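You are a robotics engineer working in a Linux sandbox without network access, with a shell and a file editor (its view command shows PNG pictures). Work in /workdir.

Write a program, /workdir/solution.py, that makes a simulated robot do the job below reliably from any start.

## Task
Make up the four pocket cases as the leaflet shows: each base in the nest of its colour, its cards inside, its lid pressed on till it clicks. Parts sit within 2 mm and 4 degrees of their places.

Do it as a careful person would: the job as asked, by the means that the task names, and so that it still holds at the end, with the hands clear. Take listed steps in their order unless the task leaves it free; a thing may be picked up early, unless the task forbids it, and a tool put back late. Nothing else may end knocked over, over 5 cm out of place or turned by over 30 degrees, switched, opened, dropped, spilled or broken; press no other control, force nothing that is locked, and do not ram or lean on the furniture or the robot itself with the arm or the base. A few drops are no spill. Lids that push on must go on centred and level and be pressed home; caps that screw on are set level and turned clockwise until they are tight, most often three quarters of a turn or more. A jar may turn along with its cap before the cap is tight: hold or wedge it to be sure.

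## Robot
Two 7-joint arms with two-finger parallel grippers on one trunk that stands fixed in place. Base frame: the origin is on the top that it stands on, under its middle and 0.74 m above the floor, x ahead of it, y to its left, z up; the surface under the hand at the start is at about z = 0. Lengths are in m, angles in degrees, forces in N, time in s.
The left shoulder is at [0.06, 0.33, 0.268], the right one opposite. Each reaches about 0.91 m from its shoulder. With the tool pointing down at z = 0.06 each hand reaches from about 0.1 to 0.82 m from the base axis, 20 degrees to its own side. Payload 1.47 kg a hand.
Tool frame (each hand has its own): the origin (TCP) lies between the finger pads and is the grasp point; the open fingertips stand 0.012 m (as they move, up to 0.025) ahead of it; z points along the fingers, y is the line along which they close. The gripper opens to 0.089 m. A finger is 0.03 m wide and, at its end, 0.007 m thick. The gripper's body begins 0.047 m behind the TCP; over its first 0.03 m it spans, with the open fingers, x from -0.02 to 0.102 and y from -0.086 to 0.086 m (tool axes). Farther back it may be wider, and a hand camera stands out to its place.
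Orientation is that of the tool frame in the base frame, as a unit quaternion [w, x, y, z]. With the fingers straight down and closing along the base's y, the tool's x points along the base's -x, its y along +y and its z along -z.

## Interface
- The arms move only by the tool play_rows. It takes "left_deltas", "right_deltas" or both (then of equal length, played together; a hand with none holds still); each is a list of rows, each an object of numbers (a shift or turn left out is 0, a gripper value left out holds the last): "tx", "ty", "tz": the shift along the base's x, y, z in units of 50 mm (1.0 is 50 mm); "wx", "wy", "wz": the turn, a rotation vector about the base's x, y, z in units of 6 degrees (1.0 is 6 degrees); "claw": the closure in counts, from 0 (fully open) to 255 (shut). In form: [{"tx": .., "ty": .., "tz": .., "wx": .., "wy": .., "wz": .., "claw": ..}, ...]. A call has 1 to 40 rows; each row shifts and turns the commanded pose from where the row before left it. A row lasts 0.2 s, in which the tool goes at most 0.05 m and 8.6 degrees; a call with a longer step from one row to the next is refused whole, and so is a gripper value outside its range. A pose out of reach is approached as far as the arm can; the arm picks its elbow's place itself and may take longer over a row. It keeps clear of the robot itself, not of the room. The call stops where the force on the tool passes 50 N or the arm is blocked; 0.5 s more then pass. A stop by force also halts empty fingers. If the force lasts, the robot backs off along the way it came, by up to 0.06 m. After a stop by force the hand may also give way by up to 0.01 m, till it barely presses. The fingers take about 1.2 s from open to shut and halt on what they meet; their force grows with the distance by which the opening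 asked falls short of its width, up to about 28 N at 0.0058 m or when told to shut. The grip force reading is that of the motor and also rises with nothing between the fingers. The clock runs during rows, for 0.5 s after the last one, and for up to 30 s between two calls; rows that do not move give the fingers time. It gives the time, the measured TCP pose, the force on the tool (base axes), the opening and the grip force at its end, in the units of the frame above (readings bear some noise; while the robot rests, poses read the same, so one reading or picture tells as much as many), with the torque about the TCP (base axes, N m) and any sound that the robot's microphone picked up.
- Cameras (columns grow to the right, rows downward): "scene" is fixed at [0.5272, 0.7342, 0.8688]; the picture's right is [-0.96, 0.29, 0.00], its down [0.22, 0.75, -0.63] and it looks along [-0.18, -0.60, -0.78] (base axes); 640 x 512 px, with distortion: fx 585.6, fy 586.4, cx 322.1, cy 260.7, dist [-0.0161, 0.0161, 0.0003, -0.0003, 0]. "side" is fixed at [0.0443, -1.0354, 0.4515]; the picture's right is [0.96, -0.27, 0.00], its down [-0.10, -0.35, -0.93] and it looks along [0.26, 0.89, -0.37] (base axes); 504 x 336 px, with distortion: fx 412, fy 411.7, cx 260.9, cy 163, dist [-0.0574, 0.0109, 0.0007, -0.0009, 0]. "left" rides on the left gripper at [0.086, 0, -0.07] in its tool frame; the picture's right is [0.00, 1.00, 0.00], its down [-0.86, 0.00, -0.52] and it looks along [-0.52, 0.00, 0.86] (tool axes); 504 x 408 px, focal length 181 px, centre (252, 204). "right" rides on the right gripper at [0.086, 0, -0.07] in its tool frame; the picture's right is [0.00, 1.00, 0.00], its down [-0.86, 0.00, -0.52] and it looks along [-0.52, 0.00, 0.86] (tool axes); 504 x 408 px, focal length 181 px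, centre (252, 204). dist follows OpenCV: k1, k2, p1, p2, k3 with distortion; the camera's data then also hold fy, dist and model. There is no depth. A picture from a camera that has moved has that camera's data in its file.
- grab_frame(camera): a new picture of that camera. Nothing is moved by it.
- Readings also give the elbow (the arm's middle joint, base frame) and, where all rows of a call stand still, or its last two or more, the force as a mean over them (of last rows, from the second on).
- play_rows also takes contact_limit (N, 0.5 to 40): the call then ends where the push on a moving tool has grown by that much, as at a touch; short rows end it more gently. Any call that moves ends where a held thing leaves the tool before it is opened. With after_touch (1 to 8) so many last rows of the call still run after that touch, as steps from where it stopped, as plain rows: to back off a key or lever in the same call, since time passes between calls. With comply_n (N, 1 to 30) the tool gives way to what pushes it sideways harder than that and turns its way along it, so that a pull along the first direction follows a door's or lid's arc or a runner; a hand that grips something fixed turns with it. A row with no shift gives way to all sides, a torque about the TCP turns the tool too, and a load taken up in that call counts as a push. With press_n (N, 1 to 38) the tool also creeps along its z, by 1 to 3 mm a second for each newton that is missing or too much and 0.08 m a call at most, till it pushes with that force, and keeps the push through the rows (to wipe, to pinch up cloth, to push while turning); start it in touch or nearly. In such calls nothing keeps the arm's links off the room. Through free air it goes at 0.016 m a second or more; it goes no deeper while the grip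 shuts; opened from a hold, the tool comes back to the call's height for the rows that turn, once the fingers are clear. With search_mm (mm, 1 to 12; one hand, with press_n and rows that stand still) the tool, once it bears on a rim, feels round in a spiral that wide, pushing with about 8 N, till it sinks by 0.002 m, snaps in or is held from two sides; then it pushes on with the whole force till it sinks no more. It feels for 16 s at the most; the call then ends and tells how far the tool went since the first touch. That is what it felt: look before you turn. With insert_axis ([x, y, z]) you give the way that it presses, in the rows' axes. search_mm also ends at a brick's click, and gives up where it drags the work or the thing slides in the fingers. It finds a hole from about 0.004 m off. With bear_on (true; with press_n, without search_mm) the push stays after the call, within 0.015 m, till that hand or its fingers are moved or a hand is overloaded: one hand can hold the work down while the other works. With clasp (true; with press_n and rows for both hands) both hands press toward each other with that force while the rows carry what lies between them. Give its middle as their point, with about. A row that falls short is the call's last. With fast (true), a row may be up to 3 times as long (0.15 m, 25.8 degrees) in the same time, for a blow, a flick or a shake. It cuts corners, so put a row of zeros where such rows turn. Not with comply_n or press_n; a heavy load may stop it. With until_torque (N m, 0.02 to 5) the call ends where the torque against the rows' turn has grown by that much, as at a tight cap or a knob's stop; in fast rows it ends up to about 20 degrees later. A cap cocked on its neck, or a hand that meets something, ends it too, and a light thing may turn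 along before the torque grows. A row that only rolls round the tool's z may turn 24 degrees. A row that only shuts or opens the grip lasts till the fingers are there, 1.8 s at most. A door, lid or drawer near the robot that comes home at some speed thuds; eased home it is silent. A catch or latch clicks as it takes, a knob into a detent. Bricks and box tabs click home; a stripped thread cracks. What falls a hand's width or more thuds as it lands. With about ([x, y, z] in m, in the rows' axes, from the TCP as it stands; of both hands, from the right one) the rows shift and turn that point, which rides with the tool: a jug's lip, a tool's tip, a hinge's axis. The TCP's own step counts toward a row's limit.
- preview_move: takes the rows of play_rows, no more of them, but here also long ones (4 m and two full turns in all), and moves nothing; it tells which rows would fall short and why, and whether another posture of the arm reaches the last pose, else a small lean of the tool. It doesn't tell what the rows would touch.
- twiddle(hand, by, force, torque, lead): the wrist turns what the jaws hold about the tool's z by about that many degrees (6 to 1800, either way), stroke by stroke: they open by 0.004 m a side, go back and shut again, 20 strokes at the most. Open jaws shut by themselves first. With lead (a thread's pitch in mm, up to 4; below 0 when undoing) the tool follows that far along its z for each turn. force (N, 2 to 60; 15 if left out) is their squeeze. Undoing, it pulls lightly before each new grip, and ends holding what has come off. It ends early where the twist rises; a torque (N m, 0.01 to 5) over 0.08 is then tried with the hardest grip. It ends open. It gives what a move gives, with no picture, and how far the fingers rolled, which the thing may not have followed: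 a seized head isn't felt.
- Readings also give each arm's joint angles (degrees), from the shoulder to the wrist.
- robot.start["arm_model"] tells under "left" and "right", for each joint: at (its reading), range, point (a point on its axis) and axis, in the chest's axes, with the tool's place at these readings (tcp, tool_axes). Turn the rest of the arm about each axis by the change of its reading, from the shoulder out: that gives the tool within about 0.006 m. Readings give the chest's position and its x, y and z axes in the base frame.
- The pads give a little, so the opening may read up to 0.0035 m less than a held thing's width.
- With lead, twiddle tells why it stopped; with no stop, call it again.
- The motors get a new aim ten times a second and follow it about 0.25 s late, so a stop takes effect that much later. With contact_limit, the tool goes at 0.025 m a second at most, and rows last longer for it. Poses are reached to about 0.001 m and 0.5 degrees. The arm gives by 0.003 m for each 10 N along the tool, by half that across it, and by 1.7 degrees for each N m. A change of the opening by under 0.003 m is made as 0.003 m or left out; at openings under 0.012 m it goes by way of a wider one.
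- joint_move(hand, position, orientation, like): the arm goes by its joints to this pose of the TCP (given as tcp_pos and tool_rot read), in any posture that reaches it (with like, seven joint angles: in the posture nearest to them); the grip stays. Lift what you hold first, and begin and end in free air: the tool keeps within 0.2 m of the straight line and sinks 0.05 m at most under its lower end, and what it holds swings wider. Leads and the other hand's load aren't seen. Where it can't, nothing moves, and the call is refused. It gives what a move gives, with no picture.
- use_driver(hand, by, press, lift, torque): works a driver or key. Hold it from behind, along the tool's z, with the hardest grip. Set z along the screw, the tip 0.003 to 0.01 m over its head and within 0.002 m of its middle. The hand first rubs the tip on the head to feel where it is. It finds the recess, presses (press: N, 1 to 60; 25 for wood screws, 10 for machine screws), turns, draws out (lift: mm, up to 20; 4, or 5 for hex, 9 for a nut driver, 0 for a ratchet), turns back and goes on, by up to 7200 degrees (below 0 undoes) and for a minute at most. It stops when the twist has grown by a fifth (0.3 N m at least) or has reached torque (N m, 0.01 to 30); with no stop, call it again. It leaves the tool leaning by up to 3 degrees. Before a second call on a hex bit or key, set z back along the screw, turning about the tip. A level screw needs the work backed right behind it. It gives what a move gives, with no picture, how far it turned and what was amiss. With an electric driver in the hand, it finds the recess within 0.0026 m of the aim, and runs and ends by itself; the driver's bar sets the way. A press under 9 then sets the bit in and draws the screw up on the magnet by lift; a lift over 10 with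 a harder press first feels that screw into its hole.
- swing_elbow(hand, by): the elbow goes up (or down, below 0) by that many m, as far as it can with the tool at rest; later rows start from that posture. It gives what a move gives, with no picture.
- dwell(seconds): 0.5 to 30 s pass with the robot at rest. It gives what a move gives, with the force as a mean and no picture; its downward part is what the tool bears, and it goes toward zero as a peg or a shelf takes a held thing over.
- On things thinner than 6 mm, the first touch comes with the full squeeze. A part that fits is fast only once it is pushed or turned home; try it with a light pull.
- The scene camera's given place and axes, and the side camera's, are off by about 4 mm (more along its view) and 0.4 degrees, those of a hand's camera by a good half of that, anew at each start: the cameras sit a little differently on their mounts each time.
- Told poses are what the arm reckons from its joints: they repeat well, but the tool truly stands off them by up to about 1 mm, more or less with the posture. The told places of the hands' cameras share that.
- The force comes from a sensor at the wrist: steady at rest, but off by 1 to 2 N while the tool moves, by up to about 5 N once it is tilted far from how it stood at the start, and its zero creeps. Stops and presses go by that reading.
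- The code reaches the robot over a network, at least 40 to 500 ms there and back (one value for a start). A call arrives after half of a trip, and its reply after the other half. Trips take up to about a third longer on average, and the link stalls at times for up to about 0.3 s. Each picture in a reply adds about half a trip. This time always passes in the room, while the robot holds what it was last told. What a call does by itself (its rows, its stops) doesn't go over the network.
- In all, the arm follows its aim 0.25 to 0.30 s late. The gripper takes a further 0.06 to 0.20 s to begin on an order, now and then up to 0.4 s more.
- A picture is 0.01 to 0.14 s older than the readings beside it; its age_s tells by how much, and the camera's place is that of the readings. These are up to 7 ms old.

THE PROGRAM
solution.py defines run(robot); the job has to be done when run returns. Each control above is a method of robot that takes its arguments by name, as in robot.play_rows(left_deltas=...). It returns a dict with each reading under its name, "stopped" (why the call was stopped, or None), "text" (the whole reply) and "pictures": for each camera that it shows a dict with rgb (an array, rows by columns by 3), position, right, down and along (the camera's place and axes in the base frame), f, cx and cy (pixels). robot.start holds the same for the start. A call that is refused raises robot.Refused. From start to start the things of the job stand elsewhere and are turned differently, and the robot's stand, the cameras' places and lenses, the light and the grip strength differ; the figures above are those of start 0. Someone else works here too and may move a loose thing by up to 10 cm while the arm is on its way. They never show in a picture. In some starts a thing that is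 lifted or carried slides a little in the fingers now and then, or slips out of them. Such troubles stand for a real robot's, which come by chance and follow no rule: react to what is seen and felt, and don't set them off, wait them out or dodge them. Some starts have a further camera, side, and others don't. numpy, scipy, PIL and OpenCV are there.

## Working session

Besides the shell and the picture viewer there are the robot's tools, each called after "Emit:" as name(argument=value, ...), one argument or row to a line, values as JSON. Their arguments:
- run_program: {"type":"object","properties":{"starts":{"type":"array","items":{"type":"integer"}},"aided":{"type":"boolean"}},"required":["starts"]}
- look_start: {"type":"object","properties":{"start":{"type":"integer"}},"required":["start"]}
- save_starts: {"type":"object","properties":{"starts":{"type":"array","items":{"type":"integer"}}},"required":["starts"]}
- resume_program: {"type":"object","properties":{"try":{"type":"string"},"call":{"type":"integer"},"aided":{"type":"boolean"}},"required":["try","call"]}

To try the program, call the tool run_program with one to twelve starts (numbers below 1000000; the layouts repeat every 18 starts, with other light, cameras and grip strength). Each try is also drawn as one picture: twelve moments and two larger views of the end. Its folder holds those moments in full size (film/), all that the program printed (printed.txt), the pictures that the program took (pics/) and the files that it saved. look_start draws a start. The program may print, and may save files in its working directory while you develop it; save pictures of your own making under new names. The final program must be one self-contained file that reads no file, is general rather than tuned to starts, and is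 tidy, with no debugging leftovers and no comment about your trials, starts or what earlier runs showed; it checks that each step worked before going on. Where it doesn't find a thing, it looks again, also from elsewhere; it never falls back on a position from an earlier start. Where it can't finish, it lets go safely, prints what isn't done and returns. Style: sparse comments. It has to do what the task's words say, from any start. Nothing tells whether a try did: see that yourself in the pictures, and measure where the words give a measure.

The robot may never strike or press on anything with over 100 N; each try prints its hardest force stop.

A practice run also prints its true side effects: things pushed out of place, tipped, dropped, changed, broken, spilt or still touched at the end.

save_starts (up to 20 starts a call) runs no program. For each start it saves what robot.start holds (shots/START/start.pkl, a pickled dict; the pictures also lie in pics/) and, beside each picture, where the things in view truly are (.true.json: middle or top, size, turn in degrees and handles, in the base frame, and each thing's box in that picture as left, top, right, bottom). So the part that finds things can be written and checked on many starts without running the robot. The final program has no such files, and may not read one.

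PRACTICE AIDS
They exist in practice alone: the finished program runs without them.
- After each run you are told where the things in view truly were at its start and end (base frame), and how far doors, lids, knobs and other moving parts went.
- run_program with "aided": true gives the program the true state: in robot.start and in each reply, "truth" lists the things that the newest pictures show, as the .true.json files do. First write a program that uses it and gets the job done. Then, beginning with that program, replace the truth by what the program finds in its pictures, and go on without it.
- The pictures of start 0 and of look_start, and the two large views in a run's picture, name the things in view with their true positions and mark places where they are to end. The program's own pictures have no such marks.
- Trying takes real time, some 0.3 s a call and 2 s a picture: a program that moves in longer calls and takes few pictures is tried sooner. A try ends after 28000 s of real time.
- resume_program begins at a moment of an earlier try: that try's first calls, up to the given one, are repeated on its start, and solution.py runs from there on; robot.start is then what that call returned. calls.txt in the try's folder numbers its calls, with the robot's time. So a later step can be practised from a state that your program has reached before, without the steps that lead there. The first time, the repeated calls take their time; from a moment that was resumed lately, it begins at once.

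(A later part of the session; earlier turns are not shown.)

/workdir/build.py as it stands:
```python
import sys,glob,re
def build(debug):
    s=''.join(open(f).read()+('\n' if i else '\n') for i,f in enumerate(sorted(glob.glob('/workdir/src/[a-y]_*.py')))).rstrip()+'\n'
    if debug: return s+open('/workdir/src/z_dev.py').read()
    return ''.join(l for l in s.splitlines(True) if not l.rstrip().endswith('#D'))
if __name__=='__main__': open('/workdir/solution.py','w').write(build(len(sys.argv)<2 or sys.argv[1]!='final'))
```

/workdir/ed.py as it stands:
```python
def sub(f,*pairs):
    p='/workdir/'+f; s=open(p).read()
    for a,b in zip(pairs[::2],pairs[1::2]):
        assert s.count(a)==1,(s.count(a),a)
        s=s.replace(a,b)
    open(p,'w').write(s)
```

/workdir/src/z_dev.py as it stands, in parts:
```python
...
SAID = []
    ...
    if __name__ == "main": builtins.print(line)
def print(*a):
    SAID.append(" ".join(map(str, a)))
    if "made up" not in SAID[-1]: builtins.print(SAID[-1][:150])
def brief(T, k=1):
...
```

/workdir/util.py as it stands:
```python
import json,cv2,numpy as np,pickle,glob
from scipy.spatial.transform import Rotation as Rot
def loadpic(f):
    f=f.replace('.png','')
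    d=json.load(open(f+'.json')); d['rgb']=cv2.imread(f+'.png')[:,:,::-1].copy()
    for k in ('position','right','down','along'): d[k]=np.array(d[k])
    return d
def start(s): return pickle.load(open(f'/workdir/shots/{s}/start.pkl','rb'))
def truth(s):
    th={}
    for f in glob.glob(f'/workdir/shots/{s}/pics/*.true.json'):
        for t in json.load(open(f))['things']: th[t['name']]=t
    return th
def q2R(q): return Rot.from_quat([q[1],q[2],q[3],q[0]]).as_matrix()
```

```bash
cd /workdir && cat src/c_arm.py src/d_bench.py
```

```text
# ---------------------------------------------------------------- arms

class Trouble(Exception):
    """A step didn't work, and may be tried again."""


class FellShort(Trouble):
    """An arm couldn't get to a pose."""


class NotFound(Trouble):
    """A thing isn't to be seen anywhere."""


Box = namedtuple("Box", "pose size radius", defaults=(0,))
Load = namedtuple("Load", "shape colour pose support origin", defaults=(0, None))

ROBOT_BOXES = [Box(frame(*shoulder), (0, 0, height), radius) for shoulder in SHOULDERS.values()
               for height, radius in ((0.33, 0.048), (0.012, 0.064))]
ROBOT_BOXES += [Box(frame(), (0, 0, 0.05), 0.048), Box(frame(-0.03), (0.17, 0.05, 0.12), 0.008),
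                Box(frame(-0.1), (0.16, 0, 0.6), 0.025)]


def clearance(points, boxes):
    """The least gap between the points and the boxes, which reach down to the table and have round corners."""
    least = np.full(points.shape[:-2], np.inf)
    for pose, size, radius in boxes:
        local = transform(np.linalg.inv(pose), points)
        beyond = np.abs(local[..., :2]) - np.array(size[:2]) / 2
        beside = np.linalg.norm(np.maximum(beyond, 0), axis=-1) + np.minimum(beyond.max(axis=-1), 0) - radius
        least = np.minimum(least, np.maximum(beside, local[..., 2] - size[2]).min(axis=-1))
    return least


def hand_points(opening):
    """Points on the surface of fingers, gripper, camera and wrist."""
    inner, tip = opening / 2, -fingertip(opening)
    fingers = [grid(np.linspace(-0.015, 0.015, 4), (-inner - out, inner + out), [tip + up])
               for out, up in ((0, 0), (0.007, 0), (0.011, 0.015), (0.017, 0.035), (0.034, 0.05))]
    wrist = [circle(0.05, z, 10) for z in (0.15, 0.2, 0.25)]
    body = [grid((-0.03, 0.03), np.linspace(-0.07, 0.07, 5), (0.047, 0.1)),
            grid((-0.015, 0.015), (-0.086, 0.086), (0.047, 0.075)),
            grid((-0.07, -0.105), (-0.02, 0.02), (0.055, 0.095)), grid([0.062], (-0.02, 0.02), (0.07, 0.12))]
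    return np.vstack(fingers + wrist + body)


def part_points(shape):
    outline = np.vstack(rectangle(0, 0, *shape.size[:2], 0, (5, 3)))[:, :3]
    return np.vstack([outline, corners(shape.size)])


def raised(pose, height):
    return frame(z=height) @ pose


def steps_between(poses):
    """The shifts and turns that lead from each pose to the next, in the base's axes."""
    turns = Rotation.from_matrix(poses[1:, :3, :3] @ np.swapaxes(poses[:-1, :3, :3], 1, 2))
    return np.diff(poses[:, :3, 3], axis=0), turns.as_rotvec(degrees=True)


def effort(shifts, turns, stride=STRIDE):
    """How many rows each step needs."""
    return np.maximum(np.linalg.norm(shifts, axis=1) / stride, np.linalg.norm(turns, axis=1) / TURN_STRIDE)


def as_row(shift, turn):
    return dict(zip(("tx", "ty", "tz", "wx", "wy", "wz"), np.r_[shift / 0.05, turn / 6].tolist()))


def claw(opening):
    return int(np.clip(round(255 * (1 - opening / FULL_OPENING)), 0, 255))


class Arm:
    """One arm with its gripper and camera. A stance gives a pose as seen from the shoulder: the wrist's
    bearing and distance, the TCP's height, and the hand's twist from that bearing, pitch and roll."""

    def __init__(self, robot, side):
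        self.robot, self.side, self.shoulder = robot, side, SHOULDERS[side]
        self.outward = np.sign(self.shoulder[1])
        self.mount, self.table, self.jig, self.sightings = np.zeros(6), None, None, []
        self.load, self.clicks = None, 0
        self.read(robot.start)
        self.aim = self.pose

    def read(self, reply):
        self.pose = frame(*reply[f"{self.side}_tcp_pos"])
        self.pose[:3, :3] = Rotation.from_quat(np.roll(reply[f"{self.side}_tool_rot"], -1)).as_matrix()
        self.pose = self.pose @ HAND_TO_TOOL
        self.opening = reply[f"{self.side}_opening"]
        self.joints = reply[f"{self.side}_joint angles"]
        self.clicks += "snap" in str(reply.get("heard"))

    def view(self, reply=None):
        reply = reply or self.robot.grab_frame(camera=self.side)
        view = View(reply["pictures"][self.side], self.pose, self.opening, self.mount, self.table)
        self.table = view.table
        return view

    def stance(self, pose):
        wrist = pose[:2, 3] + WRIST * pose[:2, 2] - self.shoulder
        bearing = np.degrees(np.arctan2(wrist[1], wrist[0]))
        yaw, pitch, roll = Rotation.from_matrix(pose[:3, :3]).as_euler("ZYX", degrees=True)
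        twist = (yaw - bearing) % 360
        if pose is self.aim:
            by_joint = 180 + self.outward * self.joints[6]
            twist = by_joint + wrap(twist - by_joint)
        return np.array([bearing, np.linalg.norm(wrist), pose[2, 3], twist, pitch, roll])

    def poses(self, stances):
        bearing, distance, z, twist, pitch, roll = np.array(stances, float).T
        poses = np.tile(np.eye(4), (len(z), 1, 1))
        poses[:, :3, :3] = Rotation.from_euler("ZYX", np.c_[bearing + twist, pitch, roll], degrees=True).as_matrix()
        wrists = self.shoulder + distance[:, None] * np.c_[np.cos(bearing * DEG), np.sin(bearing * DEG)]
        poses[:, :3, 3] = np.c_[wrists - WRIST * poses[:, :2, 2], z]
        return poses

    def strain(self, pose, caution=0):
        """How awkward the pose is for this arm; infinite if it is out of reach, or within caution of that."""
        bearing, distance, z, twist = self.stance(pose)[:4]
        reach = np.hypot(distance, z + WRIST * pose[2, 2] - SHOULDER_HEIGHT)
        across = np.linalg.norm(pose[:2, 3] + WRIST * pose[:2, 2] - self.shoulder * (1, -1))
        if min(0.69 - reach, distance - 0.182, across - 0.14) < caution or abs(twist - 180) > 166 or abs(bearing) > 135:
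            return np.inf
        cramp = (max(0.26 - distance, 0) / 0.03) ** 2 + (max(0.26 - across, 0) / 0.036) ** 2
        return cramp + max(reach - 0.56, 0) * 25 + max(abs(twist - 180) - 145, 0) / 8

    def points(self, opening=None, load=None):
        points, load = hand_points(self.opening if opening is None else opening), load or self.load
        return np.vstack([points, transform(load.pose, part_points(load.shape))]) if load else points

    def sweep(self, start, end):
        """Poses from one stance to another, a row apart."""
        rough = self.poses(np.linspace(start, end, 13))
        count = int(np.ceil(12 * effort(*steps_between(rough)).max() * 1.02))
        return self.poses(np.linspace(start, end, max(count, 1) + 1)[1:])

    def route(self, start, goal, points, boxes):
        """A clear way between two poses that goes round the shoulder, as low and direct as may be."""
        first, last = self.stance(start), self.stance(goal)
        tall = [box for box in boxes if box.size[2] > 0.06]
        margin = min(0.012, clearance(transform(np.array([start, goal]), points), tall).min() - 0.002)
        boxes = [box if box.size[2] > 0.06 else box._replace(pose=raised(box.pose, 0.016 - margin)) for box in boxes]
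        nearest = 0.26 if np.abs(first - last)[[0, 3, 4]].max() > 12 else 0
        for level, distance in itertools.product((0, 0.075, 0.09, 0.105, 0.14, 0.22, 0.33), (None, 0.3, 0.22, 0.42)):
            keys = np.array([first, first, last, last])
            keys[:, 2] = np.maximum(keys[:, 2], level)
            keys[1:3, 1] = distance or np.maximum(keys[1:3, 1], nearest)
            keys = [first, *keys, last]
            legs = [self.sweep(a, b) if np.any(a != b) else np.zeros((0, 4, 4)) for a, b in zip(keys, keys[1:])]
            across = np.concatenate([self.poses(keys[1:2]), *legs[1:-1]])
            if clearance(transform(across, points), boxes).min() >= margin:
                return np.concatenate([*legs[:-1], legs[-1], [goal]])
        return None

    def allows(self, *paths):
        """Whether the robot says that the arm can follow these paths from where it is."""
        keys = [path[np.unique(np.linspace(0, len(path) - 1, 36 // len(paths)).round().astype(int))] for path in paths]
        rows = [as_row(*step) for step in zip(*steps_between(np.concatenate([[self.aim], *keys])))]
        try:
            text = self.robot.preview_move(**{f"{self.side}_deltas": rows})["text"]
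        except self.robot.Refused:
            return False
        if "fall short" in text: say("  preview:", text[:230])  #D
        return "fall short" not in text

    def play(self, rows, **options):
        try:
            reply = self.robot.play_rows(**{f"{self.side}_deltas": rows}, **options)
        except self.robot.Refused as refusal:
            raise Trouble(f"the {self.side} arm refused a move: {refusal}")
        self.read(reply)
        if reply.get("stopped") or reply.get("heard"): say("   ", self.side, str(reply.get("stopped")).replace(": the force on the tool changed by as much as was asked; the commanded pose now lies on the row's line, as far along as the tool got", " F")[:200], reply.get("heard"), self.pose[:3, 3], reply[self.side + "_ft_force"])  #D
        return reply

    def rows_along(self, path, stride=STRIDE):
        shifts, turns = steps_between(np.concatenate([[self.aim], path]))
        counts = np.ceil(effort(shifts, turns, stride) - 1e-4).astype(int)
        return [as_row(shift / count, turn / count) for shift, turn, count in zip(shifts, turns, counts)
                for _ in range(count)]

    def follow(self, path, opening=None):
        """Follows the path. Where the arm can't, it backs off a little."""
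        start, rows = self.aim, self.rows_along(path) + [{}]
        if opening is not None and abs(opening - self.opening) > 0.002:
            rows[0]["claw"] = claw(opening)
        for first in range(0, len(rows), 40):
            reply = self.play(rows[first:first + 40])
            stopped = reply.get("stopped") or "out of reach" in reply["text"] and first + 40 < len(rows)
            if stopped:
                break
        miss = to_vector(relative(path[-1], self.pose))
        if not stopped and np.linalg.norm(miss[:3]) < 0.004 and np.linalg.norm(miss[3:]) < 2 * DEG:
            self.aim = path[-1] @ from_vector(0.3 * miss)
            return
        self.aim = self.pose
        self.check_load()
        passed = np.argmin(np.linalg.norm((path - self.pose) * (0.2, 0.2, 0.2, 1), axis=(1, 2)))
        self.play(self.rows_along([*path[:passed][::-1], start][:3])[:39] + [{}])
        self.aim = self.pose
        raise FellShort(f"the {self.side} arm didn't get there")

    def straighten(self):
        """Brings the elbow back over the line from shoulder to wrist, as it drifts aside in long moves."""
        try:
            if abs(self.joints[2]) > 22:
                self.read(self.robot.swing_elbow(hand=self.side, by=0.3))
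            if abs(self.joints[2]) > 22:
                bearing, _, _, twist, _, _ = self.stance(self.aim)
                like = np.array(self.joints) * (0, 1, 0, 1, 0, 1, 0)
                like[[0, 6]] = -self.outward * bearing, self.outward * (twist - 180)
                turn = Rotation.from_matrix((self.aim @ HAND_TO_TOOL)[:3, :3]).as_quat()
                self.read(self.robot.joint_move(hand=self.side, position=self.aim[:3, 3].tolist(),
                                                orientation=np.roll(turn, 1).tolist(), like=like.tolist()))
        except self.robot.Refused:
            pass

    def move(self, pose, opening=None):
        self.follow(pose[None], opening)

    def travel(self, goal, boxes, opening=None, tries=2):
        path = self.route(self.aim, goal, self.points(max(self.opening, opening or 0)), boxes)
        if path is None:
            raise FellShort(f"there is no clear way for the {self.side} arm")
        try:
            self.follow(path, opening)
        except FellShort:
            if tries == 1:
                raise
            self.straighten()
            self.travel(goal, boxes, opening, tries - 1)
        if not self.load:
            self.straighten()

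    def lower(self, z, force, stride, by_way_of=()):
        """Goes straight down to z or till it meets that force, and tells whether it did."""
        top = by_way_of[-1] if by_way_of else self.aim
        goal = raised(top, z - top[2, 3])
        rows = self.rows_along([*by_way_of, goal], max(stride, (top[2, 3] - z) / 30))
        touched = bool(self.play(rows + [{}], contact_limit=force).get("stopped"))
        self.aim = raised(goal, self.pose[2, 3] - z) if touched else goal
        self.check_load()
        return touched

    def set_opening(self, opening):
        self.play([{"claw": claw(opening)}])

    def holds(self, shape):
        return abs(self.opening - shape.grip) < 0.004

    def check_load(self):
        if self.load and not self.holds(self.load.shape):
            self.aim = self.pose
            raise Trouble("it slipped out of the fingers")

# ---------------------------------------------------------------- what lies where

class Thing:
    """A loose part, as the pictures so far have shown it."""

    def __init__(self, colour):
        self.colour, self.weight, self.lid_evidence = colour, 0, 0
        self.fits, self.seen_in = None, None

    def update(self, fits, weight, view):
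        if LID in fits:
            self.lid_evidence += weight ** 2 * (fits[LID].score - fits[BASE].score)
        if weight > min(0.5 * self.weight, 1.5):
            for shape in {BASE, LID} & set(self.fits or ()):
                if abs(wrap(heading(fits[shape].pose) - heading(self.fits[shape].pose))) > 90:
                    fits[shape] = fits[shape]._replace(pose=fits[shape].pose @ frame(yaw=180))
            self.fits, self.weight, self.seen_in = fits, weight, view

    @property
    def shape(self):
        return PACK if PACK in self.fits else LID if self.lid_evidence > 0 else BASE

    @property
    def pose(self):
        return self.fits[self.shape].pose


def box_corners(box):
    return transform(box.pose, (corners(box.size)[:, None] + circle(box.radius, 0, 12)).reshape(-1, 3))


class Bench:
    """The jig with its cases, the leaflet, and the loose parts."""

    def __init__(self, jig, leaflet):
        self.jig = jig
        self.cases = {colour: [] for colour in NESTS}
        self.lids = {}
        self.things = []
        self.leaflet = [Box(leaflet @ frame(pitch=LEAFLET_LEAN) @ frame(0.03), (0.06, LEAFLET_WIDTH, LEAFLET_SLANT)),
                        Box(leaflet @ frame(0.125), (0.15, LEAFLET_WIDTH, 0.07))]
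        self.wall = Box(jig @ frame(relative(jig, leaflet)[0, 3] + 0.23 + 0.25), (0.5, 3, 1))
        self.table_marks = [*SHOULDERS.values(), leaflet[:2, 3]]
        spots = grid(np.arange(-0.06, 0.85, 0.03), np.arange(-0.9, 0.91, 0.03), [0.015])
        self.ground = spots[self.may_hold(spots) & (clearance(spots[:, None], self.fixed()) > 0.02)]
        self.unseen = np.ones(len(self.ground), bool)

    def may_hold(self, points):
        """Whether a loose part can lie there: before the wall, and within an arm's reach."""
        reach = np.min([np.linalg.norm(points[:, :2] - shoulder, axis=1) for shoulder in SHOULDERS.values()], axis=0)
        return (reach < 0.8) & (points[:, 0] > -0.08) & (clearance(points[:, None], [self.wall]) > 0)

    def case_boxes(self):
        return [Box(raised(self.jig @ frame(*NESTS[colour]), case[-1].seat), LID.size[:2] + case[-1].size[2:])
                for colour, case in self.cases.items() if case]

    def tall(self):
        return ROBOT_BOXES + [self.wall] + [box._replace(radius=0.008) for box in self.leaflet]

    def fixed(self):
        return self.tall() + self.case_boxes() + [Box(self.jig, JIG_SIZE), Box(self.jig, (0.026, 0.27, 0.008))]

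    def in_the_way(self):
        """What a travelling hand keeps clear of: a loose part may have come to lie anywhere."""
        return self.tall() + self.case_boxes() + [Box(frame(), (4, 4, LID.size[2]))]

    def around(self, thing=None):
        others = [Box(other.pose, PACK.size if other.shape is PACK else LID.size)
                  for other in self.things if other is not thing]
        return self.fixed() + others

    def wanted(self, colour):
        """The shapes of this colour that are still to be put in."""
        if colour in NESTS:
            return [shape for shape in (BASE, LID) if shape not in self.cases[colour]]
        return [PACK for case in NESTS if CARDS[case] == colour and PACK not in self.cases[case]]

    def best(self, colour):
        things = sorted((thing for thing in self.things if thing.colour == colour), key=lambda thing: -thing.weight)
        return things[:len(self.wanted(colour))]

    def find(self, shape, colour):
        things = sorted(self.best(colour), key=lambda thing: thing.lid_evidence)
        if len(things) == len(self.wanted(colour)):
            return things[-1 if shape is LID else 0]
        return next((thing for thing in things if thing.shape is shape), None)

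    def all_found(self):
        return all(len(self.best(colour)) == len(self.wanted(colour)) for colour in COLOUR_NAMES)

    def on_table(self, points):
        """Whether each set of points lies between places that are known to be table."""
        hull = ConvexHull(self.table_marks).equations
        return np.all(points[..., :2] @ hull[:, :2].T + hull[:, 2] < 0.02, axis=(-1, -2))

    def observe(self, view, covers):
        """Takes in what the view shows of the loose parts. covers are outlines of what else is in view."""
        boxes = ROBOT_BOXES + self.leaflet + self.case_boxes() + [Box(self.jig, JIG_SIZE)]
        ignored = np.any([view.cover(points) for points in [*map(box_corners, boxes), *covers]], axis=0)
        hidden = ignored | view.blocked

        def visible(pose):
            return np.mean(~view.at(hidden, transform(pose, part_points(PACK) + (0, 0, 0.01)), True), axis=-1)

        def distance(points):
            return np.linalg.norm(points - view.camera[:3, 3], axis=-1)

        for colour in filter(self.wanted, COLOUR_NAMES):
            unmatched = [thing for thing in self.things if thing.colour == colour]
            for fits in find_parts(view, colour, ignored):
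                pose, _, support, _ = max(fits.values(), key=lambda fit: fit.score)
                place = pose[None, :3, 3]
                if not self.may_hold(place)[0] or clearance(place, self.fixed()) < 0.012 or support < 0.25:
                    continue
                thing = min(unmatched, key=lambda thing: apart(thing.pose, pose), default=None)
                if thing is None or apart(thing.pose, pose) > 0.04:
                    thing = Thing(colour)
                    self.things.append(thing)
                else:
                    unmatched.remove(thing)
                thing.update(fits, support * visible(pose) ** 2 / distance(place[0]), view)
                if thing.seen_in is view and thing.weight > 1.5:
                    self.table_marks.append(pose[:2, 3])
            for thing in unmatched:
                if visible(thing.pose) > 0.6 and distance(thing.pose[:3, 3]) < 0.45 and (
                        distance(thing.pose[:3, 3]) < 0.25
                        or colour_match(view, thing.pose[None], thing.shape, colour)[0][0] < 0.2):
                    self.things.remove(thing)
        self.things = [thing for thing in self.things if thing in self.best(thing.colour) or thing.seen_in is view]
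        spots = from_vector(np.c_[self.ground * (1, 1, 0), np.zeros((len(self.ground), 3))])
        self.unseen &= (visible(spots) < 0.9) | (distance(self.ground) > 0.55)
```

```bash
cd /workdir && cat src/e_job.py; cat dev.py; cat lg.py; cat show.py; cat exp.py
```

```text
# ---------------------------------------------------------------- the job

Grip = namedtuple("Grip", "cost plain pose held width")
Way = namedtuple("Way", "cost arm grip opening turn", defaults=(None,))


def grips(shape):
    """Ways to take a part: the hand's pose on it, its pose in the shut hand, and the width to straddle."""
    found = []
    for flip, shift, lean, twist in itertools.product(
            (0, 180), (0, -11, 11, -22, 22, -33, 33), (0, -15, 15, 30, 45), (0, -10, 10, -20, 20)):
        tip = max(shape.tip if lean == 0 else 0.0075, 0.003 + 0.015 * abs(np.sin(lean * DEG)))
        pose, square = (frame(shift * MM, 0, tip, yaw, lean) @ frame(z=fingertip(shape.grip))
                        for yaw in (flip + twist, flip))
        width = shape.size[1] / np.cos(twist * DEG) + 0.03 * abs(np.tan(twist * DEG))
        cost = (shift / 11) ** 2 + abs(lean) / 5 + abs(twist) / 2
        found.append(Grip(cost, lean == twist == 0 and abs(shift) < 12, pose, np.linalg.inv(square), width))
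    return found


def has_room(hand, opening, boxes, gap):
    points = transform(hand, hand_points(opening))
    tall = [box for box in boxes if box.size[2] > 0.06]
    return clearance(points, boxes) > gap and clearance(points, tall) > gap + 0.004


PROBES = np.vstack([[(0, 0, 0)], circle(1.2 * MM, 0, 6)[[0, 3, 1, 4, 2, 5]], circle(2.4 * MM, 0, 8)])
GRIPS = {shape: grips(shape) for shape in (BASE, PACK, LID)}


class Job:
    def __init__(self, robot):
        self.robot = robot
        self.arms = [Arm(robot, side) for side in SHOULDERS]
        self.bench = None
        self.active = None
        self.awkward, self.caution = [], {}
        self.shut = set()

    # ------------------------------------------------------------ getting about

    def park(self, arm):
        """Swings the arm aside, far enough out that its elbow doesn't lean toward the other arm."""
        twist = np.clip(arm.stance(arm.aim)[3], 30, 330)
        rests = arm.poses([(arm.outward * bearing, distance, 0.15, twist, 0, 0)
                           for bearing in (78, 55, 35, 15, -5) for distance in (0.42, 0.35, 0.28)])
        gaps = clearance(transform(rests, arm.points()), self.bench.tall())
        arm.travel(rests[np.argmax(np.minimum(gaps, 0.04))], self.bench.in_the_way())

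    def use(self, arm):
        """Gives the arm the bench to itself."""
        if arm is not self.active:
            self.park(self.other(arm))
            self.active = arm

    def other(self, arm):
        return self.arms[1 - self.arms.index(arm)]

    def go(self, arm, pose, opening=None):
        """Travels there if the arm can, and tells whether it did."""
        self.use(arm)
        path = arm.route(arm.aim, pose, arm.points(), self.bench.in_the_way())
        if path is None or not arm.allows(path):
            return False
        try:
            arm.travel(pose, self.bench.in_the_way(), opening)
        except FellShort:
            return False
        return True

    # ------------------------------------------------------------ looking

    def look(self, arm, view=None):
        view = view or arm.view()
        other = self.other(arm)
        covers = [transform(other.pose, other.points())]
        if arm.load:
            covers.append(transform(view.hand @ arm.load.pose, corners(arm.load.shape.size)))
        self.bench.observe(view, covers)
        return view

    def find_bench(self):
        views = [arm.view(self.robot.start) for arm in self.arms]
        lookouts = [(arm, twist) for twist in (120, 240, 60, 300) for arm in self.arms]
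        while True:
            jig = find_jig(views)
            leaflet = None if jig is None else find_leaflet(views, jig)
            if leaflet is not None:
                break
            if not lookouts:
                raise Trouble("the jig and the leaflet weren't found")
            arm, twist = lookouts.pop(0)
            arm.travel(arm.poses([(-15 * arm.outward, 0.25, 0.36, twist, 0, 0)])[0], ROBOT_BOXES)
            views.append(arm.view())
        self.bench = Bench(jig, leaflet)
        for arm, view in zip(self.arms, views):
            arm.jig = jig
            self.look(arm, view)

    def calibrate(self, arm):
        """Looks at the jig from several sides, to learn how the camera sits on the hand."""
        way = self.bench.jig[:2, 3] - arm.shoulder
        bearing, distance = np.degrees(np.arctan2(way[1], way[0])), min(np.linalg.norm(way), 0.58)
        twists = [65, 180, 295, 240, 120]
        if arm.stance(arm.aim)[3] > 180:
            twists = [360 - twist for twist in twists]
        for twist in twists:
            pose = arm.poses([(bearing, distance, 0.16, twist, 0, 0)])[0] @ frame(-0.015)
            if len(arm.sightings) < 3 and self.go(arm, pose, FULL_OPENING):
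                view = arm.view()
                fit = fit_jig(view, arm.jig)
                if fit.support > 0.5:
                    arm.sightings.append((view.told, relative(view.camera, fit.pose), fit.information))
                    arm.jig, arm.mount = calibrate(arm.sightings, arm.jig, arm.mount)
                    view.camera = view.told @ from_vector(arm.mount)
                say("calib", arm.side, round(fit.support, 2), brief(arm.jig), (arm.mount / slack(1, 1, 1, 1, 1, 1)).round(1))  #D
                self.look(arm, view)
        if len(arm.sightings) < 2:
            raise Trouble(f"the {arm.side} camera couldn't get a view of the jig")

    def search(self, found, centre):
        """Looks over the table, from the centre outward, until found() or nothing is left to see."""
        bench = self.bench
        stances = [(bearing, distance, 0.24, twist, 0, 0) for bearing in range(-100, 101, 25)
                   for distance in (0.28, 0.42, 0.55) for twist in range(45, 316, 45)]
        lookouts = []
        for arm in self.arms:
            poses = arm.poses(stances)
            poses = poses[(clearance(transform(poses, arm.points()), bench.tall()) > 0.03)
                          & (poses[:, 1, 3] * arm.outward > -0.1)]
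            x, y, _ = np.moveaxis(transform(np.linalg.inv(poses), bench.ground), -1, 0)
            in_view = (x > -0.12) & (x < 0.22) & (np.abs(y) < 0.26 + 0.4 * x) & ((x < 0.07) | (np.abs(y) > 0.2))
            lookouts += zip(itertools.repeat(arm), poses, in_view)
        likely = np.exp(-np.linalg.norm(bench.ground[:, :2] - centre, axis=1) / 0.2)

        def worth(index):
            arm, pose, in_view = lookouts[index]
            trip = np.abs(arm.stance(pose) - arm.stance(arm.aim)) @ (1 / 150, 2, 0, 1 / 200, 0, 0)
            return np.sum(likely[in_view & bench.unseen]) / (1.5 + trip + (arm is not self.active))

        for _ in range(24):
            if found() or not lookouts:
                break
            best = max(range(len(lookouts)), key=worth)
            if worth(best) == 0:
                break
            arm, pose, in_view = lookouts.pop(best)
            if self.go(arm, pose):
                self.look(arm)
                likely[in_view] *= 0.3
                say("lookout", arm.side, arm.stance(pose)[:4].round(2), len(bench.things))  #D

    def locate(self, shape, colour):
        bench = self.bench
        for afresh in (False, True):
            if bench.find(shape, colour) is None:
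                bench.unseen |= afresh
                self.search(lambda: bench.find(shape, colour), self.active.pose[:2, 3])
        if bench.find(shape, colour) is None:
            raise NotFound("it wasn't found")
        return bench.find(shape, colour)

    # ------------------------------------------------------------ planning

    def seat(self, arm, shape, case, turn):
        return arm.jig @ frame(*NESTS[case], shape.seat, turn)

    def hover(self, shape, seated):
        """The hand's pose over its seated one, from which the part clears what is in the nest."""
        below = PACK.seat + PACK.size[2] if shape is LID else shape.entry
        return raised(seated, below + 0.012 - shape.seat)

    def takes(self, pose, grips, boxes):
        """The ways in which a part at this pose can be taken."""
        near = [box for box in boxes if clearance(pose[None, :3, 3] * (1, 1, 0), [box]) < 0.3]
        for grip in grips:
            hand = pose @ grip.pose
            play = next((play for play in (0.016, 0.01, 0.006) if has_room(hand, grip.width + play, near, 0.0025)), 0)
            for arm in self.arms:
                if play and arm.strain(hand) < np.inf:
                    yield Way(grip.cost + (0.016 - play) * 250 + arm.strain(hand), arm, grip, grip.width + play)

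    def direct_ways(self, pose, shape, case, boxes):
        """The ways to bring a part from this pose straight to its seat."""
        for way in self.takes(pose, [grip for grip in GRIPS[shape] if grip.plain], boxes):
            arm, hand = way.arm, pose @ way.grip.pose
            for turn in (0,) if shape is PACK else (0, 180):
                seated = self.seat(arm, shape, case, turn) @ way.grip.pose
                if arm.strain(seated) < np.inf and has_room(seated, shape.grip + 0.012, self.bench.tall(), 0.004):
                    swing = abs(arm.stance(seated)[3] - arm.stance(hand)[3])
                    yield way._replace(cost=way.cost + arm.strain(seated) / 2 + swing / 200, turn=turn)

    def free_spots(self, arm, load, near, boxes, case=None, limit=np.inf):
        """Hand poses, well apart, that set the load down on clear table, from where it can go to its case."""
        shape, shunned = load.shape, list(self.awkward)
        spots = self.bench.ground[clearance(self.bench.ground[:, None] * (1, 1, 0), boxes) > 0.05]
        vectors = grid(range(len(spots)), [0], np.arange(0, 360, 30) * DEG)
        vectors = np.c_[spots[vectors[:, 0].astype(int), :2], np.zeros((len(vectors), 3)), vectors[:, 2]]
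        turns = np.abs(wrap(vectors[:, 5] / DEG - heading(near)))
        order = np.argsort(np.linalg.norm(vectors[:, :2] - near[:2, 3], axis=1) + turns / 1500)
        outline, fingers = part_points(shape), hand_points(min(shape.grip + 0.03, FULL_OPENING))
        for pose in from_vector(vectors[order]):
            hand = pose @ np.linalg.inv(load.pose)
            if any(apart(pose, other) < 0.05 for other in shunned) or arm.strain(hand) > min(limit, 3):
                continue
            points = np.vstack([transform(pose, outline), transform(hand, fingers)])
            if (self.bench.on_table(points[:len(outline)]) and clearance(points, boxes) > 0.015
                    and (case is None or any(way.cost < limit for way in self.direct_ways(pose, shape, case, boxes)))):
                shunned.append(pose)
                yield hand

    def plan(self, thing, shape, case):
        """How to take the part next: for its seat, or to set it down where it can be taken for that."""
        pose, boxes = thing.fits[shape].pose, self.bench.around(thing)

        def cost(way):
            arm, hand = way.arm, pose @ way.grip.pose
            trip = abs(arm.stance(hand)[3] - arm.stance(arm.aim)[3]) / 150
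            is_there = arm is self.active and self.is_over(arm, hand)
            return way.cost + 5 * (way.turn is None) + trip + (arm is not self.active) - 2 * is_there

        caution = dict(self.caution)
        ways = sorted([*self.direct_ways(pose, shape, case, boxes), *self.takes(pose, GRIPS[shape], boxes)], key=cost)
        ways = (way for way in ways if way.arm.strain(pose @ way.grip.pose, caution[way.arm]) < np.inf)
        for way in itertools.islice(ways, 24):
            load = Load(shape, thing.colour, way.grip.held)
            if way.turn is None:
                ends = itertools.islice(self.free_spots(way.arm, load, pose, boxes), 2)
            else:
                ends = [self.seat(way.arm, shape, case, way.turn) @ way.grip.pose]
            if any(self.works(way, load, pose, end) for end in ends):
                return way
            caution[way.arm] += 0.005
        raise Trouble("neither hand can take it")

    def works(self, way, load, pose, end):
        """Whether the arm can go and take the load from that pose, and carry it till the hand is at the end pose."""
        arm, hand, boxes = way.arm, pose @ way.grip.pose, self.bench.in_the_way()
        self.use(arm)
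        paths = [arm.route(arm.aim, raised(hand, LOOK_HEIGHT), arm.points(way.opening), boxes), hand[None],
                 arm.route(hand, raised(end, 0.03), arm.points(load.shape.grip, load), boxes), end[None]]
        return all(path is not None for path in paths) and arm.allows(*paths)

    @staticmethod
    def is_over(arm, hand):
        offset = to_vector(relative(raised(hand, LOOK_HEIGHT), arm.aim))
        return np.linalg.norm(offset[:3]) < 0.02 and np.linalg.norm(offset[3:]) < 12 * DEG

    # ------------------------------------------------------------ handling

    def approach(self, shape, colour, case):
        """Brings a hand over the part, until a look from there agrees with the plan."""
        way = view = None
        for looks in range(7):
            thing = self.locate(shape, colour)
            pose = thing.fits[shape].pose
            if way and thing.seen_in is view and (way.turn is not None or looks > 1):
                hand = pose @ way.grip.pose
                if (self.is_over(way.arm, hand) and has_room(hand, way.opening, self.bench.around(thing), 0.0012)
                        and (way.arm.strain(hand) < 1 or way.arm.allows(hand[None]))):
                    return thing, way, hand
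            way = self.plan(thing, shape, case)
            say("plan", way.arm.side, brief(pose), "grip", brief(way.grip.pose, 1000), round(way.opening, 3), "turn", way.turn, "ev %.1f w %.1f" % (thing.lid_evidence, thing.weight), way.arm.stance(pose @ way.grip.pose)[[0, 1, 3]].round(2))  #D
            way.arm.travel(raised(pose @ way.grip.pose, LOOK_HEIGHT), self.bench.in_the_way(), way.opening)
            view = self.look(way.arm)
        raise Trouble("it couldn't be approached")

    def take(self, shape, colour, case):
        thing, (_, arm, grip, opening, turn), hand = self.approach(shape, colour, case)
        arm.move(raised(hand, shape.size[2] + 0.004 - transform(hand, hand_points(opening))[:, 2].min()), opening)
        if abs(arm.opening - opening) > 0.003:
            arm.set_opening(opening)
        touched = arm.lower(hand[2, 3], 4, 0.004)
        if arm.pose[2, 3] > hand[2, 3] + 0.002:
            arm.aim = arm.pose
            raise Trouble("the fingers met something") if touched else FellShort("the arm didn't get down to it")
        arm.set_opening(0)
        if shape is not PACK and len(self.bench.wanted(colour)) == 2 and arm.opening > LID.grip - 0.002:
            thing.lid_evidence = 1000
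        if not arm.holds(shape) or thing.lid_evidence == 1000 and shape is BASE:
            raise Trouble("the fingers didn't shut on it")
        view = arm.view()
        expected = view.hand @ grip.held
        expected = frame(*expected[:2, 3], 0, heading(expected))
        fit = fit_part([view], expected, shape, colour, slack(1.5, 0.5, 0.3, 0.1, 0.1, 0.5))
        arm.load = Load(shape, colour, relative(view.hand, fit.pose), fit.support, hand)
        say("  in hand %.4f" % arm.opening, brief(relative(grip.held, arm.load.pose), 1000), "sup %.2f sc %.2f" % (fit.support, fit.score))  #D
        self.bench.things.remove(thing)
        return arm, turn

    def release(self, arm):
        """Opens the fingers a little and draws the hand straight up."""
        arm.load = None
        arm.set_opening(min(arm.opening + 0.012, FULL_OPENING))
        arm.move(raised(arm.aim, LOOK_HEIGHT))
        arm.straighten()

    def set_down(self, arm, case):
        """Puts the load on clear table, or else back where it was taken."""
        load = arm.load
        spots = (itertools.islice(self.free_spots(arm, load, arm.pose @ load.pose, self.bench.around(), *aim), 4)
                 for aim in ((case, 1.5), (case, 3), (case, 6), ()))
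        for spot in itertools.chain(itertools.chain.from_iterable(spots), [load.origin]):
            if not self.go(arm, raised(spot, LOOK_HEIGHT)):
                continue
            self.look(arm)
            points = transform(spot, arm.points(load.shape.grip + 0.012))
            if spot is not load.origin and clearance(points, self.bench.around()) < 0.004:
                continue
            arm.lower(spot[2, 3] - 0.003, 3, 0.003)
            say("  set down", brief(arm.pose @ load.pose))  #D
            if arm.pose[2, 3] < spot[2, 3] + 0.015:
                self.release(arm)
                self.look(arm)
                return
            arm.move(raised(spot, LOOK_HEIGHT))
        raise Trouble("there is no clear place to put it down")

    def line_up(self, arm, case, turn):
        """The hand's pose that seats the load, from one picture of both the load and the jig."""
        load, view = arm.load, arm.view()
        fit = fit_part([view], view.hand @ load.pose, load.shape, load.colour, slack(0.3, 0.2, 0.3, 0.1, 0.2, 0.2), 40)
        covers = [transform(fit.pose, corners(load.shape.size)), *map(box_corners, self.bench.case_boxes())]
        jig = fit_edges([view], arm.jig, jig_edges, slack(1.5, 1.5, 0.7, 0.15, 0.15, 0.3), (3, 2, 1.5), covers)
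        say("  hover jig", brief(relative(arm.jig, jig.pose), 1000), "sup %.2f part sup %.2f" % (jig.support, fit.support))  #D
        if fit.support < min(0.6 * load.support, 0.42):
            raise Trouble("it has shifted in the fingers")
        seat = frame(*jig.pose[:2, 3], 0, heading(jig.pose)) @ relative(arm.jig, self.seat(arm, load.shape, case, turn))
        return seat @ np.linalg.inv(load.pose)

    def put_in(self, arm, case, turn):
        shape, held = arm.load.shape, arm.load.pose
        arm.travel(self.hover(shape, self.seat(arm, shape, case, turn) @ np.linalg.inv(held)), self.bench.in_the_way())
        seated = self.line_up(arm, case, turn)
        if JITTER: seated = frame(*np.random.default_rng(len(LOG)).normal(size=2) * JITTER) @ seated  #D
        hover = self.hover(shape, seated)
        arm.move(hover)
        lift = []
        for offset in PROBES:
            above = [raised(seated @ frame(*offset), pose[2, 3] - seated[2, 3]) for pose in lift]
            arm.lower(seated[2, 3] - 0.003, 3.5, 0.002, lift + above)
            say("  down", (offset * 1000).round(1)[:2], brief(relative(seated, arm.pose), 1000))  #D
            if arm.pose[2, 3] < seated[2, 3] + shape.proud:
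                break
            lift = [raised(arm.aim, max(hover[2, 3] - 0.01 - arm.aim[2, 3], 0.002))]
        else:
            arm.move(raised(lift[0], 0.01))
            raise Trouble("it didn't go in")
        placed, arm.clicks = arm.pose @ held, 0
        self.bench.cases[case].append(shape)
        self.bench.lids[case] = relative(arm.jig, placed)
        self.release(arm)
        self.look(arm)

    def press(self, arm, case):
        """Presses on the lid's top with the shut fingers till it clicks."""
        lid = arm.jig @ self.bench.lids[case]
        yaw = heading(lid) + 180 * (abs(wrap(heading(lid) - heading(arm.aim))) > 90)
        for along, force in ((0, 32), (0, 38), (0.022, 32), (-0.022, 32)):
            if arm.clicks:
                break
            top = frame(*lid[:2, 3], LID.seat + LID.size[2] + fingertip(0), yaw) @ frame(along)
            if arm.opening > 0.005:
                arm.set_opening(0)
            arm.move(raised(top, 0.008))
            arm.lower(top[2, 3] - 0.02, force, 0.002)
            say("  pressed", brief(relative(top, arm.pose), 1000), arm.clicks)  #D
            arm.move(raised(top, 0.025))
        if arm.clicks:
            self.shut.add(case)

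    def recover(self, arm, case):
        """Leaves the hand empty and clear of the parts."""
        if arm.load and arm.holds(arm.load.shape):
            self.set_down(arm, case)
        elif arm.load or arm.aim[2, 3] < 0.06:
            arm.load = None
            if arm.aim[2, 3] < 0.06:
                self.release(arm)
            self.look(arm)

    def add(self, shape, case):
        colour = CARDS[case] if shape is PACK else case
        self.caution = dict.fromkeys(self.arms, 0)
        for _ in range(9):
            say("==", shape.name, COLOUR_NAMES[case])  #D
            try:
                self.recover(self.active, case)
                if shape not in self.bench.cases[case]:
                    arm, turn = self.take(shape, colour, case)
                    if turn is None:
                        self.awkward.append(arm.pose @ arm.load.pose)
                        continue
                    self.put_in(arm, case, turn)
                if shape is LID:
                    self.press(self.active, case)
                return
            except Trouble as trouble:
                print(f"{COLOUR_NAMES[colour]} {shape.name}: {trouble}")
                if isinstance(trouble, NotFound):
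                    break
                if isinstance(trouble, FellShort):
                    self.caution[self.active] += 0.02
        self.let_go(self.active)

    def let_go(self, arm):
        """Empties the hand: on clear table if it can, or else on whatever is under it."""
        try:
            self.recover(arm, None)
        except Trouble:
            if arm.load and arm.holds(arm.load.shape):
                arm.lower(0.02, 3, 0.003)
                self.release(arm)

    def perform(self):
        self.find_bench()
        for arm in self.arms:
            arm.straighten()
            self.calibrate(arm)
        self.search(self.bench.all_found, self.bench.jig[:2, 3])
        say("things", [(COLOUR_NAMES[t.colour], t.shape.name[0], round(t.weight, 1)) for t in self.bench.things])  #D
        for stage, shape in enumerate((BASE, PACK, LID)):
            waiting = [case for case, parts in self.bench.cases.items() if len(parts) == stage]

            def remoteness(case):
                thing = self.bench.find(shape, CARDS[case] if shape is PACK else case)
                return np.linalg.norm(thing.pose[:2, 3] - self.active.shoulder) if thing else np.inf

            while waiting:
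                case = min(waiting, key=remoteness)
                waiting.remove(case)
                self.add(shape, case)

    def finish(self):
        if self.bench and self.active:
            self.let_go(self.active)
            self.park(self.active)

    def report(self):
        for case in NESTS:
            inside = self.bench.cases[case] if self.bench else []
            missing = [shape.name for shape in (BASE, PACK, LID) if shape not in inside]
            state = "is made up" if case in self.shut else "has its lid on, but no click was heard"
            print(f"The {COLOUR_NAMES[case]} case {'still lacks its ' + ', '.join(missing) if missing else state}.")


def run(robot):
    robot = Logged(robot)  #D
    job = Job(robot)
    for step in (job.perform, job.finish):
        try:
            step()
        except Trouble as trouble:
            print(f"Stopped: {trouble}")
        except Exception: robot.save(); raise  #D
    robot.save()  #D
    job.report()
import sys,pickle,glob,json,time,types,os
import numpy as np,cv2
from build import build
_s=build(True)
if not os.path.exists('/workdir/main.py') or open('/workdir/main.py').read()!=_s: open('/workdir/main.py','w').write(_s)
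import main
from main import *
from util import start,truth,q2R
from mont import mont
PAL=np.array([(255,0,255),(60,60,60),(60,80,110),(170,200,200),(0,120,220),(0,0,255),(255,0,0),(0,160,0),(0,0,0),(255,255,255),(0,255,255),(200,150,255),(220,220,0)],np.uint8)
def handpose(d,h):
    T=np.eye(4); T[:3,:3]=q2R(d[h+'_tool_rot']); T[:3,3]=d[h+'_tcp_pos']; return T@HAND_TO_TOOL
def mkview(d,h,p,mount=np.zeros(6),table=None): return View(p,handpose(d,h),d[h+'_opening'],mount,table)
def canvas(v,k=2,gamma=1): return cv2.resize((255*(v.rgb[:,:,::-1]/255)**gamma).astype('u1'),None,fx=k,fy=k,interpolation=cv2.INTER_CUBIC)
def dots(im,v,X,k=2,col=(0,255,255),r=14):
    for u in v.project(X):
        if abs(u).max()<2000: cv2.circle(im,tuple(np.round((u+.5)*k*16-8).astype(int)),r,col,-1,cv2.LINE_AA,4)
    return im
def drawpart(im,v,T,shape,k=2,col=(0,255,255)): return dots(im,v,transform(T,part_edges(shape,relative(T,v.camera)[:3,3])[:,:3]),k,col)
CN={v:k for k,v in COLOUR_NAMES.items()}
def tpose(t): return frame(t['centre'][0],t['centre'][1],t['foot_top_z'][0],t['yaw']+90)
def tshape(n): return BASE if 'base' in n else LID if 'lid' in n else PACK
def calib(L,ks,verbose=True):
    mount=np.zeros(6); S=[]; J=None
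    for k in ks:
        v=mkview(*L[k],mount)
        if J is None: J=find_jig([v])
        f=fit_edges([v],J,jig_edges,slack(5,5,5,1,1,1),(4,3,2,1.5))
        S.append((v.told,relative(v.camera,f.pose),f.information)); J,mount=calibrate(S,J,mount)
        if verbose: print(k,round(f.support,2),J[:2,3].round(4),round(heading(J),2),(mount/slack(1,1,1,1,1,1)).round(2))
    if verbose:
        for t,s,_ in S: print((to_vector(relative(J,t@from_vector(mount)@s))/slack(1,1,1,1,1,1)).round(2))
    return J,mount
from dev import *
def load(n,s): return pickle.load(open(f'/workdir/runs/{int(n):03d}_start{s}/log.pkl','rb'))
def side(k): return k.get('camera') or k.get('hand') or ('left' if 'left_deltas' in k else 'right')
class _R: 
    def __init__(s,st): s.start=st
def frames(st,L):
    """(call number, readings, hand, picture, truth)"""
    last=st; out=[]
    for i,(n,k,o) in enumerate(L,1):
        if isinstance(o,str): continue
        if n=='grab_frame': out.append((i,last,k['camera'],o['pictures'][k['camera']],{t['name']:t for t in o.get('truth',[])}))
        elif 'left_tcp_pos' in o and n!='preview_move': last=o
    return out
def heldname(d,h,th):
    if not .045<d[h+'_opening']<.0615: return None
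    c=[(np.linalg.norm(np.subtract(t['centre'],d[h+'_tcp_pos'])),n) for n,t in th.items()]
    return min(c)[1] if c and min(c)[0]<.05 else None
def slim(n,s): return pickle.load(open(f'/workdir/runs/{int(n):03d}_start{s}/slim.pkl','rb'))
def starts(n): return sorted(int(f.split('start')[-1]) for f in glob.glob(f'/workdir/runs/{int(n):03d}_start*'))
def rowposes(T,rows):
    P=[]
    for row in rows:
        T=T.copy(); T[:3,3]+=np.array([row.get(x,0) for x in('tx','ty','tz')])*.05
        T[:3,:3]=Rotation.from_rotvec(np.array([row.get(x,0) for x in('wx','wy','wz')])*6,degrees=True).as_matrix()@T[:3,:3]; P.append(T)
    return np.array(P)
def stance(h,T):
    wr=T[:2,3]+WRIST*T[:2,2]-SHOULDERS[h]; b=np.degrees(np.arctan2(wr[1],wr[0])); return np.array([b,np.linalg.norm(wr),T[2,3],(heading(T)-b)%360,np.degrees(np.arcsin(-T[2,0]))])
import sys,re,glob
f=glob.glob(f'/workdir/runs/{int(sys.argv[1]):03d}_start{sys.argv[2]}/say.txt')[0] if len(sys.argv[1])<4 else sys.argv[1]
lo,hi=(int(sys.argv[3]),int(sys.argv[4])) if len(sys.argv)>4 else (0,1e9)
skip=sys.argv[5] if len(sys.argv)>5 else 'above|calib|things'
n=0;prev=[]
def flush():
    global prev
    if prev:
        import collections
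        print('      previews:',dict(collections.Counter(prev))); prev=[]
for l in open(f):
    if re.match('left|right|chest|the (left|right) tool|stopped',l): continue
    m=re.match(r'\[(\d+) \d+\]',l)
    if m: n=int(m.group(1))
    if not lo<=n<=hi: continue
    if 'preview:' in l:
        m=re.search(r'(left|right).*\(row (\d+): ([^;]*)',l)
        prev.append(m.group(1)[0]+m.group(2)+' '+m.group(3).replace('the arm would meet the ','').replace(' at its end (1 is at the shoulder)','')[:18] if m else l[-30:]); continue
    if re.search(skip,l) or re.search(r'hand\) F None',l): continue
    flush()
    l=re.sub(r'-?0\.0 -?0\.0\)',')',l); l=l.replace('0.0000','0'); l=re.sub(r'^\[(\d+) \d+\]',r'\1',l)
    print(l.rstrip()[:175])
flush()
import sys
from build import build
open('/workdir/solution.py','w').write(build(True)+'\n'+open(sys.argv[1]).read())
```

```bash
cd /workdir && python3 - <<'E'
from ed import sub
sub('src/z_dev.py','''def print(*a):
    SAID.append(" ".join(map(str, a)))
    if "made up" not in SAID[-1]: builtins.print(SAID[-1][:150])''','''def print(*a):
    SAID.append(" ".join(map(str, a)))
    if "made up" not in SAID[-1] or __name__ == "main": builtins.print(SAID[-1][:150])''')
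sub('dev.py','from main import *\n','from main import *\nfrom builtins import print\n')
E
cat ed.py; (OMP_NUM_THREADS=1 timeout 560 python3 mock.py 0 2 4 6 8 10 12 14 16 > /tmp/m0.txt 2>&1 & OMP_NUM_THREADS=1 timeout 560 python3 mock.py 1 3 5 7 9 11 13 15 17 > /tmp/m1.txt 2>&1; wait); cat /tmp/m0.txt /tmp/m1.txt
```

```text
def sub(f,*pairs):
    p='/workdir/'+f; s=open(p).read()
    for a,b in zip(pairs[::2],pairs[1::2]):
        assert s.count(a)==1,(s.count(a),a)
        s=s.replace(a,b)
    open(p,'w').write(s)
layout 0 bad [] hits 0 calls 259 est 409s robot 303s cpu 28s looks 4 relocs 2
layout 2 bad [] hits 0 calls 237 est 379s robot 297s cpu 26s looks 2 relocs 1
layout 4 bad [] hits 0 calls 215 est 343s robot 259s cpu 24s looks 0 relocs 0
layout 6 bad [] hits 0 calls 212 est 337s robot 257s cpu 24s looks 0 relocs 0
layout 8 bad [] hits 0 calls 257 est 406s robot 308s cpu 30s looks 2 relocs 2
layout 10 bad [] hits 0 calls 214 est 343s robot 263s cpu 27s looks 2 relocs 0
layout 12 bad [] hits 0 calls 217 est 346s robot 263s cpu 25s looks 1 relocs 0
layout 14 bad [] hits 0 calls 271 est 423s robot 302s cpu 39s looks 1 relocs 3
layout 16 bad [] hits 0 calls 215 est 345s robot 271s cpu 23s looks 1 relocs 0
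layout 1 bad [] hits 0 calls 250 est 396s robot 293s cpu 29s looks 1 relocs 2
layout 3 bad [] hits 0 calls 256 est 404s robot 299s cpu 29s looks 1 relocs 2
layout 5 bad [] hits 0 calls 228 est 363s robot 270s cpu 24s looks 1 relocs 1
layout 7 bad [] hits 0 calls 253 est 404s robot 313s cpu 29s looks 1 relocs 2
layout 9 bad [] hits 0 calls 214 est 344s robot 270s cpu 19s looks 1 relocs 0
layout 11 bad [] hits 0 calls 286 est 446s robot 319s cpu 33s looks 0 relocs 4
layout 13 bad [] hits 0 calls 241 est 377s robot 269s cpu 31s looks 3 relocs 1
layout 15 bad [] hits 0 calls 255 est 404s robot 306s cpu 33s looks 2 relocs 2
layout 17 bad [] hits 0 calls 272 est 430s robot 325s cpu 35s looks 2 relocs 3
```

```bash
cd /workdir && python3 build.py
```

```text
(no output)
```

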